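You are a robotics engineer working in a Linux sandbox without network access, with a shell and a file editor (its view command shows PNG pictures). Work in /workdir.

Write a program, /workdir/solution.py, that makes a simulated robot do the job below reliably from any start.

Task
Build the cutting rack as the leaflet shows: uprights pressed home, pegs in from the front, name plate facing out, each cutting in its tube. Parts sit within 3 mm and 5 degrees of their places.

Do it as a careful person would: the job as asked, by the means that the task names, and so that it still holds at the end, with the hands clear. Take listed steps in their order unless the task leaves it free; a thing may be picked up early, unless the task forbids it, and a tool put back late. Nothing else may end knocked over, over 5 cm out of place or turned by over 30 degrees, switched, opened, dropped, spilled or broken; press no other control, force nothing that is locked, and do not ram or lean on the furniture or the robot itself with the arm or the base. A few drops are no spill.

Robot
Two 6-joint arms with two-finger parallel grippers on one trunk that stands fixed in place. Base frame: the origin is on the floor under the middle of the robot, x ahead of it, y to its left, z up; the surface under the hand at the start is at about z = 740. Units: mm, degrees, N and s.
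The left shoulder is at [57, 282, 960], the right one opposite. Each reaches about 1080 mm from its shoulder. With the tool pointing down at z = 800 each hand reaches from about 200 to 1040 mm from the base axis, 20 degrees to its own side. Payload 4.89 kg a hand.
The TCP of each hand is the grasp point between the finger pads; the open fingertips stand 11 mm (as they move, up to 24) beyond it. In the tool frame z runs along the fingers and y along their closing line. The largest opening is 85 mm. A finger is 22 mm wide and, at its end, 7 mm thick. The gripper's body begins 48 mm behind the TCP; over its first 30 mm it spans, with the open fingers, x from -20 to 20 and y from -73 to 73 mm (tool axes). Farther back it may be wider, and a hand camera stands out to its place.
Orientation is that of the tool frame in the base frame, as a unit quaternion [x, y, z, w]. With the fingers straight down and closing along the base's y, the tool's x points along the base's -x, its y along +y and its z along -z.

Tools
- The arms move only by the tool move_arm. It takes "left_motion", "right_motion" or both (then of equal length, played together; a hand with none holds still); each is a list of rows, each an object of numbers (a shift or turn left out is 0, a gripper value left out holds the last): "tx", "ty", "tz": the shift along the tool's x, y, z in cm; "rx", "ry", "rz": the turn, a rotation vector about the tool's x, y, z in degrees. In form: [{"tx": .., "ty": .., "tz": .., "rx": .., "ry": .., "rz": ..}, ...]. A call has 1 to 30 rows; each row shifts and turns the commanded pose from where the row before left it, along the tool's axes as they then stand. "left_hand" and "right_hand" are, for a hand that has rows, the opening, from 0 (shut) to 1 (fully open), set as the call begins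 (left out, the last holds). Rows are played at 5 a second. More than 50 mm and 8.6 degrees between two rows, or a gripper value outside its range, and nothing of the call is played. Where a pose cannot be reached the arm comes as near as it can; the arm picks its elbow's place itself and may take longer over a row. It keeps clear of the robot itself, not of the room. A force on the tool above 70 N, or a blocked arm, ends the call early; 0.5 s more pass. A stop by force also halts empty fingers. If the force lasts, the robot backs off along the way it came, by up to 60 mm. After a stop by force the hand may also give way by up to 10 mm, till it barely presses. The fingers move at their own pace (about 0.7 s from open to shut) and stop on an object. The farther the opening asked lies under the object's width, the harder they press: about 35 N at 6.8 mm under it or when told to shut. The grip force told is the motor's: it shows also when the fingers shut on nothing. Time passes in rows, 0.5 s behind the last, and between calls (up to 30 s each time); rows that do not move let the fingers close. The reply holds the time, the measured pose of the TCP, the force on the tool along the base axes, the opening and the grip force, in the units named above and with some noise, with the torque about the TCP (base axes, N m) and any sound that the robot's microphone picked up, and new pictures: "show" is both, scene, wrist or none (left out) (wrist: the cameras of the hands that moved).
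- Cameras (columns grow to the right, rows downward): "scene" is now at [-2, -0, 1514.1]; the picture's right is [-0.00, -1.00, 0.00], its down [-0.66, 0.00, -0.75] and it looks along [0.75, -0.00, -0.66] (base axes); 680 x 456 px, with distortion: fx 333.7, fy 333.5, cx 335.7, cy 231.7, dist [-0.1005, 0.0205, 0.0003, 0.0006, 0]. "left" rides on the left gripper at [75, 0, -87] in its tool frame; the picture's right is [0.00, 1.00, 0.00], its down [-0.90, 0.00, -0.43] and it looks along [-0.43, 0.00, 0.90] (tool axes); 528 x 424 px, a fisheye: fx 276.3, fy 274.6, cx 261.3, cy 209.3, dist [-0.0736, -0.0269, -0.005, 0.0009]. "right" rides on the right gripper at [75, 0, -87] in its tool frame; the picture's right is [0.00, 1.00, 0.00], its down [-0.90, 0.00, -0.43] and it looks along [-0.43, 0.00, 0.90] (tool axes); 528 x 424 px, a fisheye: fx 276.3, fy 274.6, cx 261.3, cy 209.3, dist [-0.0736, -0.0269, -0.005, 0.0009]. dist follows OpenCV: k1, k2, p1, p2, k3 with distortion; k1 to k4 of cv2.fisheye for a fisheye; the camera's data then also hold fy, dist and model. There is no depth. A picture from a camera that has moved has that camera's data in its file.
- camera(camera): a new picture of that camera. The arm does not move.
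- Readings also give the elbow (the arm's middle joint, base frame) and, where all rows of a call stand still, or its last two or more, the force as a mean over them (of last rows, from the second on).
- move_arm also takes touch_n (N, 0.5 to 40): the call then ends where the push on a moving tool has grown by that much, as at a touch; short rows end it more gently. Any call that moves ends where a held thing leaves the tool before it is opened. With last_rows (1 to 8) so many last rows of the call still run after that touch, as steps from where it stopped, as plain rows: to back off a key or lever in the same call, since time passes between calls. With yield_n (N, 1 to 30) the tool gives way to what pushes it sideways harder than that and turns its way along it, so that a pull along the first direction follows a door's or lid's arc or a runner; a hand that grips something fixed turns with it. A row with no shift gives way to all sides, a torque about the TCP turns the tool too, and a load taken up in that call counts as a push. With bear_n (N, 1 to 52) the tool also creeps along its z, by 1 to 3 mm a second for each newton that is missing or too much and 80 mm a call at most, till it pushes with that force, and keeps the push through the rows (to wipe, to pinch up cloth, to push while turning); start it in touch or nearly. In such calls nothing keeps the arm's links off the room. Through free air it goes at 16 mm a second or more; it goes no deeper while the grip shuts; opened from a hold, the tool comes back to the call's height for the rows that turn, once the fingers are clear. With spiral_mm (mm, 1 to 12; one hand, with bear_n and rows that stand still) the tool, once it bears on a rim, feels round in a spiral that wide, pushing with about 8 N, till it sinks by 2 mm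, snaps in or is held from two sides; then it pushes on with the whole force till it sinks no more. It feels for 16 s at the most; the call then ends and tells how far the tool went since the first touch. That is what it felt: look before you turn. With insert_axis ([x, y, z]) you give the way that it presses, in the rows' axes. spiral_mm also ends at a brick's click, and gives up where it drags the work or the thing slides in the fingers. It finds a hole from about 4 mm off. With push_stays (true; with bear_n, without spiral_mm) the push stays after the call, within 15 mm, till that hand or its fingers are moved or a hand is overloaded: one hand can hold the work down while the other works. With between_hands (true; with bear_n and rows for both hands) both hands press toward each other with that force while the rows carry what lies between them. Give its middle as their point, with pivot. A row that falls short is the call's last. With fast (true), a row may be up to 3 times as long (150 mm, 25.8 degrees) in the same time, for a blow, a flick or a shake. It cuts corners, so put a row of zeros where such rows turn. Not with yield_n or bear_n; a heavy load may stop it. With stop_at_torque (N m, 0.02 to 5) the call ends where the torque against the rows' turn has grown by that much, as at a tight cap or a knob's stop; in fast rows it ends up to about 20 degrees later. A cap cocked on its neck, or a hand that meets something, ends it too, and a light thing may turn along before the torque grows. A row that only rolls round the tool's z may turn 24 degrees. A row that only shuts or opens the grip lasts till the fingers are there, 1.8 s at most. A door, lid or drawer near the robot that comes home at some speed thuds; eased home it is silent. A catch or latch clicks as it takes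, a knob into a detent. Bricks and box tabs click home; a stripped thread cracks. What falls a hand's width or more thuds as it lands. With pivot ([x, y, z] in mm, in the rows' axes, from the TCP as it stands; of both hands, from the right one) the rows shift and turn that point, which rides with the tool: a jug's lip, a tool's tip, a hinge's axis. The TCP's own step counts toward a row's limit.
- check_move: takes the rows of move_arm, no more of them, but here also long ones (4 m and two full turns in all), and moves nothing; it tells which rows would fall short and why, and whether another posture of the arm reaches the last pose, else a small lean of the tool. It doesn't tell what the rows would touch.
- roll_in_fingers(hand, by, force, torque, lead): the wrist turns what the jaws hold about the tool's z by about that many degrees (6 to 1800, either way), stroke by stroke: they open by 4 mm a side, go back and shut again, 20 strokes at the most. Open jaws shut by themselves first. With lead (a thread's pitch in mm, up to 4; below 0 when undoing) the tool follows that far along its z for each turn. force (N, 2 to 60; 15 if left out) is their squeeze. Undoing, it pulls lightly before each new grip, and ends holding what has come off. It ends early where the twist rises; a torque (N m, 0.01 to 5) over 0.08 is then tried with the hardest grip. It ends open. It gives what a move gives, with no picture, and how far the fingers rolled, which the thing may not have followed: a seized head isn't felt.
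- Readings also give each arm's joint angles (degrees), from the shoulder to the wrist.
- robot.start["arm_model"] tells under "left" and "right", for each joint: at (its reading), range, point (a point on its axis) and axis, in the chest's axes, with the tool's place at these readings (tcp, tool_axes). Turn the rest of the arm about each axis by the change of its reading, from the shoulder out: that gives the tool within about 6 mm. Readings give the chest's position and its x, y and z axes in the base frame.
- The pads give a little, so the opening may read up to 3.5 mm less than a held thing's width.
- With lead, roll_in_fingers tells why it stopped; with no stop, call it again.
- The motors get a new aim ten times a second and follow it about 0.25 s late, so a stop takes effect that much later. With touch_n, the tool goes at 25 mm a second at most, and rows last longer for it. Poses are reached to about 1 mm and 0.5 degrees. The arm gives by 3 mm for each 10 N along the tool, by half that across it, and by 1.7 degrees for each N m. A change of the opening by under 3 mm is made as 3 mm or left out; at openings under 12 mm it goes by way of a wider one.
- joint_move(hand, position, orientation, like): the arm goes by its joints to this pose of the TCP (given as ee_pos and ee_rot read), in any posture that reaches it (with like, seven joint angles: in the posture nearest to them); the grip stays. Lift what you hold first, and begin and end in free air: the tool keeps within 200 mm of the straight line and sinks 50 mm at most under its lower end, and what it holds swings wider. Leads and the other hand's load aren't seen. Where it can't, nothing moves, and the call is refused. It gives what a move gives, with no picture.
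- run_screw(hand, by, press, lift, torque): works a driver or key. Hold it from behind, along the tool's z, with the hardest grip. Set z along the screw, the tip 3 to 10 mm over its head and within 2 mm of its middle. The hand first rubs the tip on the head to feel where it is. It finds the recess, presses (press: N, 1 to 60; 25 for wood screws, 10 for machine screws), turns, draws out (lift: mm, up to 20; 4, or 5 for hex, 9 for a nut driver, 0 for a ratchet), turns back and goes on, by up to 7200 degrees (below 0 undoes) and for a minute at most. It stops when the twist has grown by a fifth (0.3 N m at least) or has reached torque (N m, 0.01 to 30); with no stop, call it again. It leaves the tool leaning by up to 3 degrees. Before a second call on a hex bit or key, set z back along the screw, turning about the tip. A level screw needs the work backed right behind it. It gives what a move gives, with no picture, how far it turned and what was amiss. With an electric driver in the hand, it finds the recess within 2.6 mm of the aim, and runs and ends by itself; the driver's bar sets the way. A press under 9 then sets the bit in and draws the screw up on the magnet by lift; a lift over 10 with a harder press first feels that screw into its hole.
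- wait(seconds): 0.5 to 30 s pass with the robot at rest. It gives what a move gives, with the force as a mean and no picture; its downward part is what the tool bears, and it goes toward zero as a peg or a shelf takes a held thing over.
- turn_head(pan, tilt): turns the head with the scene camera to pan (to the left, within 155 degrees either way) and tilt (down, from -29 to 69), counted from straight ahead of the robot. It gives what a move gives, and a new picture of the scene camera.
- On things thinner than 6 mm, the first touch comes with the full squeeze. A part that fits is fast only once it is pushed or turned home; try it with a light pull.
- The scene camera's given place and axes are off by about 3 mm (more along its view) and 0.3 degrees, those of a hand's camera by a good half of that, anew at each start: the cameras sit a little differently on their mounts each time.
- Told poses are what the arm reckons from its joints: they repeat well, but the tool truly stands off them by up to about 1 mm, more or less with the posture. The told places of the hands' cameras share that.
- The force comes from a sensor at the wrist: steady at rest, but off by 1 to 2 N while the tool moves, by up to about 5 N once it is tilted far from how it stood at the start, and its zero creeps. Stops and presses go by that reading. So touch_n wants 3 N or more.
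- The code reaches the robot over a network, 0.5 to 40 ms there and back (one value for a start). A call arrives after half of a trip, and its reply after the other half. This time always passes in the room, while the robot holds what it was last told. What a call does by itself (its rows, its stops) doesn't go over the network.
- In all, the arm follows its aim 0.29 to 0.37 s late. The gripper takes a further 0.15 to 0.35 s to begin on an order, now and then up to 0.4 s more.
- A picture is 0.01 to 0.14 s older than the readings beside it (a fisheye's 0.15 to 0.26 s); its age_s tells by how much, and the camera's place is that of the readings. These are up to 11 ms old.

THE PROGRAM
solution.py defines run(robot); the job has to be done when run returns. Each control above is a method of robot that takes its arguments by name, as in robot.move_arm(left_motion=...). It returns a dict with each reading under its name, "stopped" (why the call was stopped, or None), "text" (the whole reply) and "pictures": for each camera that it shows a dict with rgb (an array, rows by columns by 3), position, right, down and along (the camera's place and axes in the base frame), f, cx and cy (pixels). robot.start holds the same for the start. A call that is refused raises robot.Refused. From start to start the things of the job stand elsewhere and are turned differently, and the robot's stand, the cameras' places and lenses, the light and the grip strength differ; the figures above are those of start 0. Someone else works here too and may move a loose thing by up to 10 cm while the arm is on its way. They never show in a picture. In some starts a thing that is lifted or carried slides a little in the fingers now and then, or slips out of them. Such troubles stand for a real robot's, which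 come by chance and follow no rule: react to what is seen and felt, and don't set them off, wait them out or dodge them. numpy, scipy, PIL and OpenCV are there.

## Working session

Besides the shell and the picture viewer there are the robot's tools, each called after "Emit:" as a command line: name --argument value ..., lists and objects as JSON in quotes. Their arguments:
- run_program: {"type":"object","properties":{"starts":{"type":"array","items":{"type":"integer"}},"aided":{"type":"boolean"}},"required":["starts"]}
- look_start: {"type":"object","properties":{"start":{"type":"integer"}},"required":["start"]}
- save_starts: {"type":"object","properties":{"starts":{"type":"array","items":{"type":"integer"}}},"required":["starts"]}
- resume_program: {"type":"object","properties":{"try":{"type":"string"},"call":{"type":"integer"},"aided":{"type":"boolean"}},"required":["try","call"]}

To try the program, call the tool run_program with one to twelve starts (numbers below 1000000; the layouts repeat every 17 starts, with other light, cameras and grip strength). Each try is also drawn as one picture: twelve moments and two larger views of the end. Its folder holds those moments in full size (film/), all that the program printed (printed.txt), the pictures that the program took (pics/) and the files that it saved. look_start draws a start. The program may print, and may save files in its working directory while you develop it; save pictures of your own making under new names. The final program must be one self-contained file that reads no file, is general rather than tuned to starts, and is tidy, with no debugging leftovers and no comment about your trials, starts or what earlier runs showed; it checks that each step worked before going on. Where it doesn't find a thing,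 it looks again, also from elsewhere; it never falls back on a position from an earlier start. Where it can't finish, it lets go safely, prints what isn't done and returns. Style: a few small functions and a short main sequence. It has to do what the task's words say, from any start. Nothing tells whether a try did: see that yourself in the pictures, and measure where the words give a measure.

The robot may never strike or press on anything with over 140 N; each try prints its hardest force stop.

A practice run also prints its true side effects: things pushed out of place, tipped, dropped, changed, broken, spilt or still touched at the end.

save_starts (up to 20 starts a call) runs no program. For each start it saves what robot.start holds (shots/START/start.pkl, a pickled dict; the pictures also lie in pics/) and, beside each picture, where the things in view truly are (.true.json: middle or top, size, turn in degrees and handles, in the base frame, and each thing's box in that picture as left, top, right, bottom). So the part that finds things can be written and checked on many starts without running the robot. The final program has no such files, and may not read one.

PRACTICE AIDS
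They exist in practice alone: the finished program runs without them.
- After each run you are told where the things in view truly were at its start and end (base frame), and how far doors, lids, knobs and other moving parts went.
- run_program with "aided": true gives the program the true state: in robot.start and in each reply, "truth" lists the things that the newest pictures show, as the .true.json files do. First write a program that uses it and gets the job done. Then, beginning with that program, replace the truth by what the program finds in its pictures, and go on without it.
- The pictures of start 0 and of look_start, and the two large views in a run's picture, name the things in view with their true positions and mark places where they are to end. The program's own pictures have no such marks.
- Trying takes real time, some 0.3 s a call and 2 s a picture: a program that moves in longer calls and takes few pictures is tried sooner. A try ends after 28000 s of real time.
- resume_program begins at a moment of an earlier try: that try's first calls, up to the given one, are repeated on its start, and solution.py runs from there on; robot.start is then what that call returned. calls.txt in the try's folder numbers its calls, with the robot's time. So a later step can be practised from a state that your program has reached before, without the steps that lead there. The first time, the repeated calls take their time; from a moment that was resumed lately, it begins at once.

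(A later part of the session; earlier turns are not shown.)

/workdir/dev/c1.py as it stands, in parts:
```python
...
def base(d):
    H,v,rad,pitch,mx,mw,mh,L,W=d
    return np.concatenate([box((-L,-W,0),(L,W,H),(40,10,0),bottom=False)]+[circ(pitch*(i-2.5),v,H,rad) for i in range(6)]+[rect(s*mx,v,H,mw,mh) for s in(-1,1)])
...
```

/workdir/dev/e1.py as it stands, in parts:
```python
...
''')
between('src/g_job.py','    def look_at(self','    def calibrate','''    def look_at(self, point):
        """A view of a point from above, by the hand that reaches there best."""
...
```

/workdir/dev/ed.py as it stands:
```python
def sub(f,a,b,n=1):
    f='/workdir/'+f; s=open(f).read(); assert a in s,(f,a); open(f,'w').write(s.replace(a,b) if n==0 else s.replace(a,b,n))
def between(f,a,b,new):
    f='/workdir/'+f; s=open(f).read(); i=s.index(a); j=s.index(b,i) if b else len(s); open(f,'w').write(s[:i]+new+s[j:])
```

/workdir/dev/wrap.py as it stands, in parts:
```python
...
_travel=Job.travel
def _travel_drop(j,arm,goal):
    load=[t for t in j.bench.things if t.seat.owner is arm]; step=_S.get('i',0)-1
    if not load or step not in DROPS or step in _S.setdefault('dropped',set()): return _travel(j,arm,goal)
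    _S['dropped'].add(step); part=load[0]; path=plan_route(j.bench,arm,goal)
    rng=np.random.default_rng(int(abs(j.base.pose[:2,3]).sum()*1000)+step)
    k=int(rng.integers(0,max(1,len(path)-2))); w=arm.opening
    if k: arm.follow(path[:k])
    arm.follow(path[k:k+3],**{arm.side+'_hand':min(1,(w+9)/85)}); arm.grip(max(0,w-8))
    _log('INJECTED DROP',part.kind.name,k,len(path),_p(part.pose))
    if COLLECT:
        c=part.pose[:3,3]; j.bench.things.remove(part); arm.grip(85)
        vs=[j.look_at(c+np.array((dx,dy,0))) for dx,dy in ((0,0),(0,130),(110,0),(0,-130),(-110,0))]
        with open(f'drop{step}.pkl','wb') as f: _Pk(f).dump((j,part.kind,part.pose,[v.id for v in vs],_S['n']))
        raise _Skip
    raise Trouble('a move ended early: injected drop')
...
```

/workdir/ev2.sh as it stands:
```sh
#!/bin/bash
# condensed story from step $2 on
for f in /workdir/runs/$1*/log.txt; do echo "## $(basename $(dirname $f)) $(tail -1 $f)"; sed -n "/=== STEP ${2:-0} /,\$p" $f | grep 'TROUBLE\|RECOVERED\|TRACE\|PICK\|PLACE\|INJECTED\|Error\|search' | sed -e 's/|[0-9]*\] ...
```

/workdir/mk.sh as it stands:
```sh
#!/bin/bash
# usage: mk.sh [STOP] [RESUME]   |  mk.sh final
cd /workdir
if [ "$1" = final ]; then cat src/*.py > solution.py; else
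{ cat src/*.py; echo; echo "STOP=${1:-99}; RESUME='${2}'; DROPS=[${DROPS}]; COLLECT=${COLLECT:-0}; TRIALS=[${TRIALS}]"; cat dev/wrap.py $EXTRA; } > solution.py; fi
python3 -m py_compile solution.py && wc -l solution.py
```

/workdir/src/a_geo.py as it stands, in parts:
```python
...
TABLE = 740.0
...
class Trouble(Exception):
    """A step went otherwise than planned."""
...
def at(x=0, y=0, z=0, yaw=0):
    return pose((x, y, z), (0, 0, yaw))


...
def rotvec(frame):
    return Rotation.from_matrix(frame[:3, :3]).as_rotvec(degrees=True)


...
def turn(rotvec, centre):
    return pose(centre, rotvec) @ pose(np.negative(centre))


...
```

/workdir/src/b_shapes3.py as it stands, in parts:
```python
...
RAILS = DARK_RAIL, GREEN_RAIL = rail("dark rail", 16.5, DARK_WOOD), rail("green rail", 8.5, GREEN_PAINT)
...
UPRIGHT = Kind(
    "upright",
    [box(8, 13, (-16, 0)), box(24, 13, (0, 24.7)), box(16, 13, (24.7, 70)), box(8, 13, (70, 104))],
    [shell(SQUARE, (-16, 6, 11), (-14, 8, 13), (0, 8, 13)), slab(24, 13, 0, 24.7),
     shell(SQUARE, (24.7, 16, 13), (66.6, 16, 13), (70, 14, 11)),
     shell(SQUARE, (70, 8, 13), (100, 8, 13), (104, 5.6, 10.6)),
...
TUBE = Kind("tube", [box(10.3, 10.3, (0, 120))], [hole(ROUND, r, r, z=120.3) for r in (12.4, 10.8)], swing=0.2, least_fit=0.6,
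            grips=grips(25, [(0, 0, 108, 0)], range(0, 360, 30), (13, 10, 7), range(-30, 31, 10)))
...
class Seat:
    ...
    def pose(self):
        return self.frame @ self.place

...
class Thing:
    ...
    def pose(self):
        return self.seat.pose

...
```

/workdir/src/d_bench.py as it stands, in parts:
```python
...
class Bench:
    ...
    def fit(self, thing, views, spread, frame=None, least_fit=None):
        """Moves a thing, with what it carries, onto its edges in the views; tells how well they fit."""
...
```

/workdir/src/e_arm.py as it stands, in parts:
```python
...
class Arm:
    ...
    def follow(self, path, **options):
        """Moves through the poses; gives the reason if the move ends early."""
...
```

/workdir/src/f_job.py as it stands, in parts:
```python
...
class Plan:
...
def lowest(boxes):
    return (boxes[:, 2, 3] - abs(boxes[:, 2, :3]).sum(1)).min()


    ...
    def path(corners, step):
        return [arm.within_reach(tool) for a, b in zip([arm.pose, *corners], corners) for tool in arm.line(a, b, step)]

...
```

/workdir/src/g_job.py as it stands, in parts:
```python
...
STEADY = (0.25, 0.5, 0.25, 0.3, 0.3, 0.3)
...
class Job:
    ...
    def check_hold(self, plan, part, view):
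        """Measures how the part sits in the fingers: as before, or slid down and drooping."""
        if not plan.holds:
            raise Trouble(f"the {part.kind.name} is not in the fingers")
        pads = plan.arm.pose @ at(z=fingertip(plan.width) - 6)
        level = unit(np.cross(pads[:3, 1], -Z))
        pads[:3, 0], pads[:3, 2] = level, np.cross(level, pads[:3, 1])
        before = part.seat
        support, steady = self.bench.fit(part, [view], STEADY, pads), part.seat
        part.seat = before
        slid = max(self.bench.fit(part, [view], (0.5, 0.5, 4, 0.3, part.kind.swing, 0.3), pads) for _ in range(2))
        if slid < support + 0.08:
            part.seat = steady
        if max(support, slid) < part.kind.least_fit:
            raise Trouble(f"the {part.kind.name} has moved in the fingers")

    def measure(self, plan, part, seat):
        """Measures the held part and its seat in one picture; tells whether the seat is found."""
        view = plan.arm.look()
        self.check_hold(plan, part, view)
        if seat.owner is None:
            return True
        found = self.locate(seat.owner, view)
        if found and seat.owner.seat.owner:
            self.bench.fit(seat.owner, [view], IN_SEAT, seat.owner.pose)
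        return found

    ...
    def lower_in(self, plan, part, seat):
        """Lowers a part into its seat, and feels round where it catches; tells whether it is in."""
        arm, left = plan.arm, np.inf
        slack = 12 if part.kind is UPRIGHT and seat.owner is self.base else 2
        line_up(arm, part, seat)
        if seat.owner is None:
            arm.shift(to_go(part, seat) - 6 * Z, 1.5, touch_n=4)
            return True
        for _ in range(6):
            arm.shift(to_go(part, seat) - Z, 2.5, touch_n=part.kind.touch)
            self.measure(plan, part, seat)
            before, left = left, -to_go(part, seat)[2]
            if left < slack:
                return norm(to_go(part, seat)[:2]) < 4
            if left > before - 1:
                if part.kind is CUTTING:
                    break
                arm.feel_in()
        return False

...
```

View /workdir/tmp/a.png

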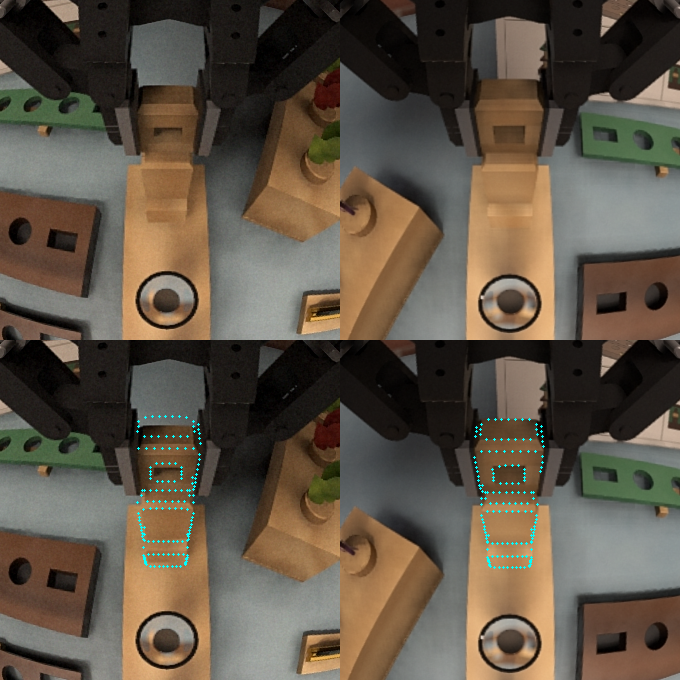

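```bash
cd /workdir/dev; export OMP_NUM_THREADS=1 OPENBLAS_NUM_THREADS=1; cat > e_.py <<'E'
from ed import *
between('src/g_job.py','''        before = part.seat
        support, steady''','    def measure(self','''        before, sliding = part.pose, (0.5, 0.5, 4, 0.3, part.kind.swing, 0.3)
        support, best = self.bench.fit(part, [view], STEADY, pads), part.seat
        for sunk in (0, 5, 10) if part.kind in (UPRIGHT, TUBE) and support < 0.7 else (0,):
            part.pose = pose(sunk * pads[:3, 2]) @ before
            slid = max(self.bench.fit(part, [view], sliding, pads) for _ in range(2))
            if slid >= support + 0.08:
                support, best = slid, part.seat
        part.seat = best
        if max(support, slid) < part.kind.least_fit:
            raise Trouble(f"the {part.kind.name} has moved in the fingers")

''')
sub('src/g_job.py','slack = 12 if part.kind is UPRIGHT and seat.owner is self.base else 2','slack = 12 if part.kind is UPRIGHT else 2')
sub('dev/wrap.py','''    if k: arm.follow(path[:k])
''','''    if TILT:
        k=int(len(path)*rng.uniform(.3,.7)); arm.follow(path[:k]); up=at(z=max(0,TABLE+(70 if part.kind is UPRIGHT else 0)-lowest(part.boxes)))@arm.pose
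        if part.kind is UPRIGHT: up=pose((*(j.base.pose@at(-10,arm.sign*100))[:2,3],up[2,3]),rotvec(up))
        else: up=pose((*(j.base.pose@at(-100,-150))[:2,3],TABLE+70),rotvec(up))
        _travel(j,arm,turn((rng.uniform(-25,25),rng.choice([-20,20]),0),up[:3,3])@up); path=[arm.pose]*9; k=0
    if k: arm.follow(path[:k])
''')
sub('mk.sh','COLLECT=${COLLECT:-0};','COLLECT=${COLLECT:-0}; TILT=${TILT:-0};')
E
python3 e_.py
cat > exp3.py <<'E'

for _k in RAILS[:1]: _k.grips=[(0,w,t) for c,w,t in _k.grips if w==36]
E
cd ..; EXTRA=dev/exp3.py TILT=1 DROPS=0,1,6 ./mk.sh 7
```

```text
1511 solution.py
```

Emit:
run_program --starts '[103,105,107,108]'

```text
start 103: the program ran to its end; ended at 1247 s after 691 calls; force stops 0; side effects: none; picture: runs/041_start103/film.png
truly, at the start (base frame, mm): rack base middle [811.0, 62.0, 756.0], turned -95.0 degrees; locking peg middle [744.0, 402.0, 749.0], turned 42.0 degrees; locking peg middle [656.0, 381.0, 749.0], turned -87.0 degrees; dark rail middle [705.0, 62.0, 756.0], turned -90.0 degrees; green rail middle [977.0, 16.0, 756.0], turned -94.0 degrees; rooting tube middle [654.0, 314.0, 808.0], turned -89.0 degrees; pothos cutting middle [751.0, -376.0, 812.0], turned -70.0 degrees; rooting tube middle [709.0, 315.0, 808.0], turned -89.0 degrees; inch plant cutting middle [947.0, 463.0, 812.0], turned -70.0 degrees; rooting tube middle [764.0, 316.0, 808.0], turned -89.0 degrees; coleus cutting middle [834.0, 422.0, 812.0], turned -70.0 degrees; rooting tube middle [663.0, -206.0, 808.0], turned -94.0 degrees; pothos cutting middle [863.0, -334.0, 812.0], turned -70.0 degrees; rooting tube middle [718.0, -210.0, 808.0], turned -94.0 degrees; inch plant cutting middle [890.0, 442.0, 812.0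], turned -70.0 degrees; rooting tube middle [773.0, -215.0, 808.0], turned -94.0 degrees
truly, at the end (base frame, mm): rack base middle [811.0, 62.0, 756.0], turned -95.0 degrees; locking peg middle [744.0, 402.0, 749.0], turned 42.0 degrees; locking peg middle [656.0, 381.0, 749.0], turned -87.0 degrees; dark rail middle [704.0, 62.0, 756.0], turned -90.0 degrees; green rail middle [977.0, 16.0, 756.0], turned -94.0 degrees; rooting tube middle [654.0, 314.0, 808.0], turned -89.0 degrees; pothos cutting middle [751.0, -376.0, 812.0], turned -70.0 degrees; rooting tube middle [709.0, 315.0, 808.0], turned -89.0 degrees; inch plant cutting middle [947.0, 463.0, 812.0], turned -70.0 degrees; rooting tube middle [764.0, 316.0, 808.0], turned -89.0 degrees; coleus cutting middle [834.0, 422.0, 812.0], turned -70.0 degrees; rooting tube middle [663.0, -206.0, 808.0], turned -94.0 degrees; pothos cutting middle [863.0, -334.0, 812.0], turned -70.0 degrees; rooting tube middle [718.0, -210.0, 808.0], turned -94.0 degrees; inch plant cutting middle [890.0, 442.0, 812.0], turned -70.0 degrees; rooting tube middle [773.0, -215.0, 808.0], turned -94.0 degrees
A move ended early: injected drop; trying again
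A move ended early: injected drop; trying again
A move ended early: stopped in row 4 (left hand): the held thing left the tool; the commanded pose is now the measured one; trying again
The dark rail is not in the fingers; trying again
The dark rail is not in the fingers; trying again
The dark rail is not in the fingers; trying again
The dark rail is not in the fingers; trying again
The dark rail is not in the fingers; trying again
The dark rail is not in the fingers; trying again
The dark rail is not in the fingers; trying again
The dark rail is not in the fingers; trying again
The dark rail is not in the fingers; trying again
The dark rail is not in the fingers; trying again
The dark rail is not in the fingers; trying again
The dark rail is not in the fingers; trying again
Giving up: the dark rail could not be put in its place. Not in place: 1 x dark rail, 1 x green rail, 2 x peg, 1 x name plate, 6 x tube, 6 x cutting

start 105: the program ran to its end; ended at 1200 s after 674 calls; force stops 0; side effects: none; picture: runs/041_start105/film.png
truly, at the start (base frame, mm): rack base middle [770.0, 10.0, 756.0], turned -93.0 degrees; locking peg middle [605.0, 325.0, 749.0], turned 62.0 degrees; locking peg middle [602.0, 419.0, 749.0], turned -72.0 degrees; dark rail middle [659.0, 10.0, 756.0], turned -89.0 degrees; green rail middle [929.0, -6.0, 756.0], turned -96.0 degrees; rooting tube middle [681.0, 267.0, 808.0], turned -91.0 degrees; pothos cutting middle [820.0, -364.0, 812.0], turned -111.0 degrees; rooting tube middle [736.0, 267.0, 808.0], turned -91.0 degrees; inch plant cutting middle [841.0, 370.0, 812.0], turned -118.0 degrees; rooting tube middle [791.0, 266.0, 808.0], turned -91.0 degrees; coleus cutting middle [735.0, 426.0, 812.0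], turned -118.0 degrees; rooting tube middle [616.0, -263.0, 808.0], turned -86.0 degrees; pothos cutting middle [933.0, -406.0, 812.0], turned -111.0 degrees; rooting tube middle [671.0, -259.0, 808.0], turned -86.0 degrees; inch plant cutting middle [788.0, 398.0, 812.0], turned -118.0 degrees; rooting tube middle [726.0, -256.0, 808.0], turned -86.0 degrees
truly, at the end (base frame, mm): rack base middle [770.0, 10.0, 756.0], turned -93.0 degrees; locking peg middle [605.0, 325.0, 749.0], turned 62.0 degrees; locking peg middle [602.0, 419.0, 749.0], turned -72.0 degrees; dark rail middle [659.0, 10.0, 756.0], turned -89.0 degrees; green rail middle [929.0, -6.0, 756.0], turned -96.0 degrees; rooting tube middle [681.0, 267.0, 808.0], turned -91.0 degrees; pothos cutting middle [820.0, -364.0, 812.0], turned -111.0 degrees; rooting tube middle [736.0, 267.0, 808.0], turned -91.0 degrees; inch plant cutting middle [841.0, 370.0, 812.0], turned -118.0 degrees; rooting tube middle [791.0, 266.0, 808.0], turned -91.0 degrees; coleus cutting middle [735.0, 426.0, 812.0], turned -118.0 degrees; rooting tube middle [616.0, -263.0, 808.0], turned -86.0 degrees; pothos cutting middle [933.0, -406.0, 812.0], turned -111.0 degrees; rooting tube middle [671.0, -259.0, 808.0], turned -86.0 degrees; inch plant cutting middle [788.0, 398.0, 812.0], turned -118.0 degrees; rooting tube middle [726.0, -256.0, 808.0], turned -86.0 degrees
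A move ended early: injected drop; trying again
A move ended early: injected drop; trying again
The dark rail is not in the fingers; trying again
The dark rail is not in the fingers; trying again
The dark rail is not in the fingers; trying again
The dark rail is not in the fingers; trying again
The dark rail is not in the fingers; trying again
The dark rail is not in the fingers; trying again
The dark rail is not in the fingers; trying again
The dark rail is not in the fingers; trying again
The dark rail is not in the fingers; trying again
The dark rail is not in the fingers; trying again
The dark rail is not in the fingers; trying again
The dark rail is not in the fingers; trying again
Giving up: the dark rail could not be put in its place. Not in place: 1 x dark rail, 1 x green rail, 2 x peg, 1 x name plate, 6 x tube, 6 x cutting

start 107: the program ran to its end; ended at 1032 s after 650 calls; force stops 0; side effects: none; picture: runs/041_start107/film.png
truly, at the start (base frame, mm): rack base middle [771.0, 163.0, 756.0], turned -92.0 degrees; locking peg middle [621.0, 490.0, 749.0], turned -91.0 degrees; locking peg middle [597.0, 560.0, 749.0], turned -66.0 degrees; dark rail middle [672.0, 149.0, 756.0], turned -91.0 degrees; green rail middle [880.0, 150.0, 756.0], turned -90.0 degrees; rooting tube middle [615.0, 415.0, 808.0], turned -89.0 degrees; pothos cutting middle [789.0, -209.0, 812.0], turned -90.0 degrees; rooting tube middle [670.0, 416.0, 808.0], turned -89.0 degrees; inch plant cutting middle [818.0, 515.0, 812.0], turned -102.0 degrees; rooting tube middle [725.0, 418.0, 808.0], turned -89.0 degrees; coleus cutting middle [701.0, 541.0, 812.0], turned -102.0 degrees; rooting tube middle [617.0, -118.0, 808.0], turned -86.0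 degrees; pothos cutting middle [909.0, -210.0, 812.0], turned -90.0 degrees; rooting tube middle [672.0, -114.0, 808.0], turned -86.0 degrees; inch plant cutting middle [760.0, 528.0, 812.0], turned -102.0 degrees; rooting tube middle [727.0, -110.0, 808.0], turned -86.0 degrees
truly, at the end (base frame, mm): rack base middle [771.0, 163.0, 756.0], turned -92.0 degrees; locking peg middle [621.0, 490.0, 749.0], turned -91.0 degrees; locking peg middle [597.0, 560.0, 749.0], turned -66.0 degrees; dark rail middle [672.0, 149.0, 756.0], turned -91.0 degrees; green rail middle [880.0, 150.0, 756.0], turned -90.0 degrees; rooting tube middle [615.0, 415.0, 808.0], turned -89.0 degrees; pothos cutting middle [789.0, -209.0, 812.0], turned -90.0 degrees; rooting tube middle [670.0, 416.0, 808.0], turned -89.0 degrees; inch plant cutting middle [818.0, 515.0, 812.0], turned -102.0 degrees; rooting tube middle [725.0, 418.0, 808.0], turned -89.0 degrees; coleus cutting middle [701.0, 541.0, 812.0], turned -102.0 degrees; rooting tube middle [617.0, -118.0, 808.0], turned -86.0 degrees; pothos cutting middle [909.0, -210.0, 812.0], turned -90.0 degrees; rooting tube middle [672.0, -114.0, 808.0], turned -86.0 degrees; inch plant cutting middle [760.0, 528.0, 812.0], turned -102.0 degrees; rooting tube middle [727.0, -110.0, 808.0], turned -86.0 degrees
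A move ended early: injected drop; trying again
A move ended early: injected drop; trying again
The dark rail is not in the fingers; trying again
The dark rail is not in the fingers; trying again
The dark rail is not in the fingers; trying again
The dark rail is not in the fingers; trying again
The dark rail is not in the fingers; trying again
The dark rail is not in the fingers; trying again
The dark rail is not in the fingers; trying again
The dark rail is not in the fingers; trying again
The dark rail is not in the fingers; trying again
The dark rail is not in the fingers; trying again
The dark rail is not in the fingers; trying again
The dark rail is not in the fingers; trying again
Giving up: the dark rail could not be put in its place. Not in place: 1 x dark rail, 1 x green rail, 2 x peg, 1 x name plate, 6 x tube, 6 x cutting

start 108: the program ran to its end; ended at 1230 s after 685 calls; force stops 0; side effects: none; picture: runs/041_start108/film.png
truly, at the start (base frame, mm): rack base middle [875.0, 95.0, 756.0], turned -91.0 degrees; locking peg middle [697.0, 421.0, 749.0], turned -114.0 degrees; locking peg middle [745.0, 538.0, 749.0], turned -99.0 degrees; dark rail middle [739.0, 102.0, 756.0], turned -100.0 degrees; green rail middle [991.0, 91.0, 756.0], turned -89.0 degrees; rooting tube middle [798.0, 380.0, 808.0], turned -93.0 degrees; pothos cutting middle [794.0, -255.0, 812.0], turned -102.0 degrees; rooting tube middle [853.0, 377.0, 808.0], turned -93.0 degrees; inch plant cutting middle [984.0, 476.0, 812.0], turned -111.0 degrees; rooting tube middle [908.0, 375.0, 808.0], turned -93.0 degrees; coleus cutting middle [872.0, 520.0, 812.0], turned -111.0 degrees; rooting tube middle [730.0, -165.0, 808.0], turned -90.0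 degrees; pothos cutting middle [911.0, -281.0, 812.0], turned -102.0 degrees; rooting tube middle [785.0, -165.0, 808.0], turned -90.0 degrees; inch plant cutting middle [928.0, 498.0, 812.0], turned -111.0 degrees; rooting tube middle [840.0, -165.0, 808.0], turned -90.0 degrees
truly, at the end (base frame, mm): rack base middle [875.0, 95.0, 756.0], turned -91.0 degrees; locking peg middle [697.0, 421.0, 749.0], turned -114.0 degrees; locking peg middle [745.0, 538.0, 749.0], turned -99.0 degrees; dark rail middle [739.0, 102.0, 756.0], turned -100.0 degrees; green rail middle [991.0, 91.0, 756.0], turned -89.0 degrees; rooting tube middle [798.0, 380.0, 808.0], turned -93.0 degrees; pothos cutting middle [794.0, -255.0, 812.0], turned -102.0 degrees; rooting tube middle [853.0, 377.0, 808.0], turned -93.0 degrees; inch plant cutting middle [984.0, 476.0, 812.0], turned -111.0 degrees; rooting tube middle [908.0, 375.0, 808.0], turned -93.0 degrees; coleus cutting middle [872.0, 520.0, 812.0], turned -111.0 degrees; rooting tube middle [730.0, -165.0, 808.0], turned -90.0 degrees; pothos cutting middle [911.0, -281.0, 812.0], turned -102.0 degrees; rooting tube middle [785.0, -165.0, 808.0], turned -90.0 degrees; inch plant cutting middle [928.0, 498.0, 812.0], turned -111.0 degrees; rooting tube middle [840.0, -165.0, 808.0], turned -90.0 degrees
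A move ended early: injected drop; trying again
A move ended early: injected drop; trying again
The dark rail is not in the fingers; trying again
The dark rail is not in the fingers; trying again
The dark rail is not in the fingers; trying again
The dark rail is not in the fingers; trying again
The dark rail is not in the fingers; trying again
The dark rail is not in the fingers; trying again
The dark rail is not in the fingers; trying again
The dark rail is not in the fingers; trying again
The dark rail is not in the fingers; trying again
The dark rail is not in the fingers; trying again
The dark rail is not in the fingers; trying again
The dark rail is not in the fingers; trying again
Giving up: the dark rail could not be put in its place. Not in place: 1 x dark rail, 1 x green rail, 2 x peg, 1 x name plate, 6 x tube, 6 x cutting
```

```bash
cd /workdir; for s in 103 105 107 108; do ./ev2.sh 041_start$s 0 100 | grep  'PICK upr.*cost [12][0-9]\|TRACE upr\|TROUBLE.*\(upright\|row\)' | cut -c1-90; sed -n '/STEP 2/,$p' runs/041_start$s/log.txt | grep -A3 -m1 'grip 28' | cut -c1-100; done
```

```text
[89 TRACE upright True [744.4 134.7 781.5] up [0.98, -0.05, -0.21]
[165 TRACE upright True [804.3 -29.8 784.3] up [0.98, 0.01, -0.18]
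[187 PICK upright [776.3 -89.3 793.1] left cost 26.9 w 26 z [-0.08, -0.77, -0.63]
[221 TROUBLE in travel : a move ended early: stopped in row 4 (left hand): the held thing 
[247|493]   l grip 28.0 -> 28.3 0.0 F [-0.1, 2.0, -0.2] 
[248|496]   l move touch_n=25 err [-0.1  0.1 -0.5] -0.00yaw F [0.2, 0.7, -0.9] T0.00 28.3 
[250|497] TROUBLE in check_hold : the dark rail is not in the fingers
[250|497] RECOVER dark rail
[87 TRACE upright True [692.8 188.8 775.4] up [0.04, -1.0, -0.04]
[112 PICK upright [ 740.8 -143.9 777. ] left cost 24.9 w 32 z [-0.03, -0.71, -0.71]
[185 TRACE upright True [678. -62.6 776. ] up [0.0, 1.0, -0.04]
[185 PICK upright [720.6 -73.7 778. ] right cost 25.0 w 32 z [0.71, -0.19, -0.67]
[230|441]   l grip 28.0 -> 27.7 0.0 F [-0.1, -0.8, -0.4] 
[231|444]   l move touch_n=25 err [-0.3  0.7 -0.5] 0.00yaw F [0.2, 0.5, -0.7] T0.00 27.7 
[233|445] TROUBLE in check_hold : the dark rail is not in the fingers
[233|445] RECOVER dark rail
[87 TRACE upright True [839.1 248.1 776.6] up [0.01, -1.0, -0.04]
[111 PICK upright [744.3 9. 777. ] left cost 24.8 w 32 z [-0.03, -0.71, -0.71]
[186 TRACE upright True [683.1 45.7 779.7] up [-0.98, -0.0, -0.19]
[186 PICK upright [718.5 70.5 788.1] left cost 27.2 w 26 z [0.64, 0.45, -0.63]
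[230|451]   l grip 28.0 -> 28.4 0.2 F [-0.3, -0.7, 0.9] 
[231|453]   l move touch_n=25 err [ 0.1 -0.2 -0.2] -0.00yaw F [-0.5, -0.5, 0.1] T0.02 28.4 
[233|454] TROUBLE in check_hold : the dark rail is not in the fingers
[233|454] RECOVER dark rail
[87 TRACE upright True [859.2 260.6 778.4] up [-0.04, 1.0, -0.0]
[111 PICK upright [853.8 161.1 777. ] left cost 25.8 w 32 z [-0.01, -0.71, -0.71]
[188 TRACE upright True [791.2 -22.4 775.5] up [0.01, 1.0, -0.05]
[188 PICK upright [833.6 -10.9 777.8] left cost 25.4 w 32 z [0.72, 0.19, -0.67]
[241|460]   l grip 28.0 -> 28.1 0.0 F [-0.3, -0.3, 0.3] 
[242|462]   l move touch_n=25 err [-0.1 -0.2 -0.7] 0.00yaw F [-0.4, -0.2, -0.2] T-0.02 28.1 
[244|463] TROUBLE in check_hold : the dark rail is not in the fingers
[244|463] RECOVER dark rail
```

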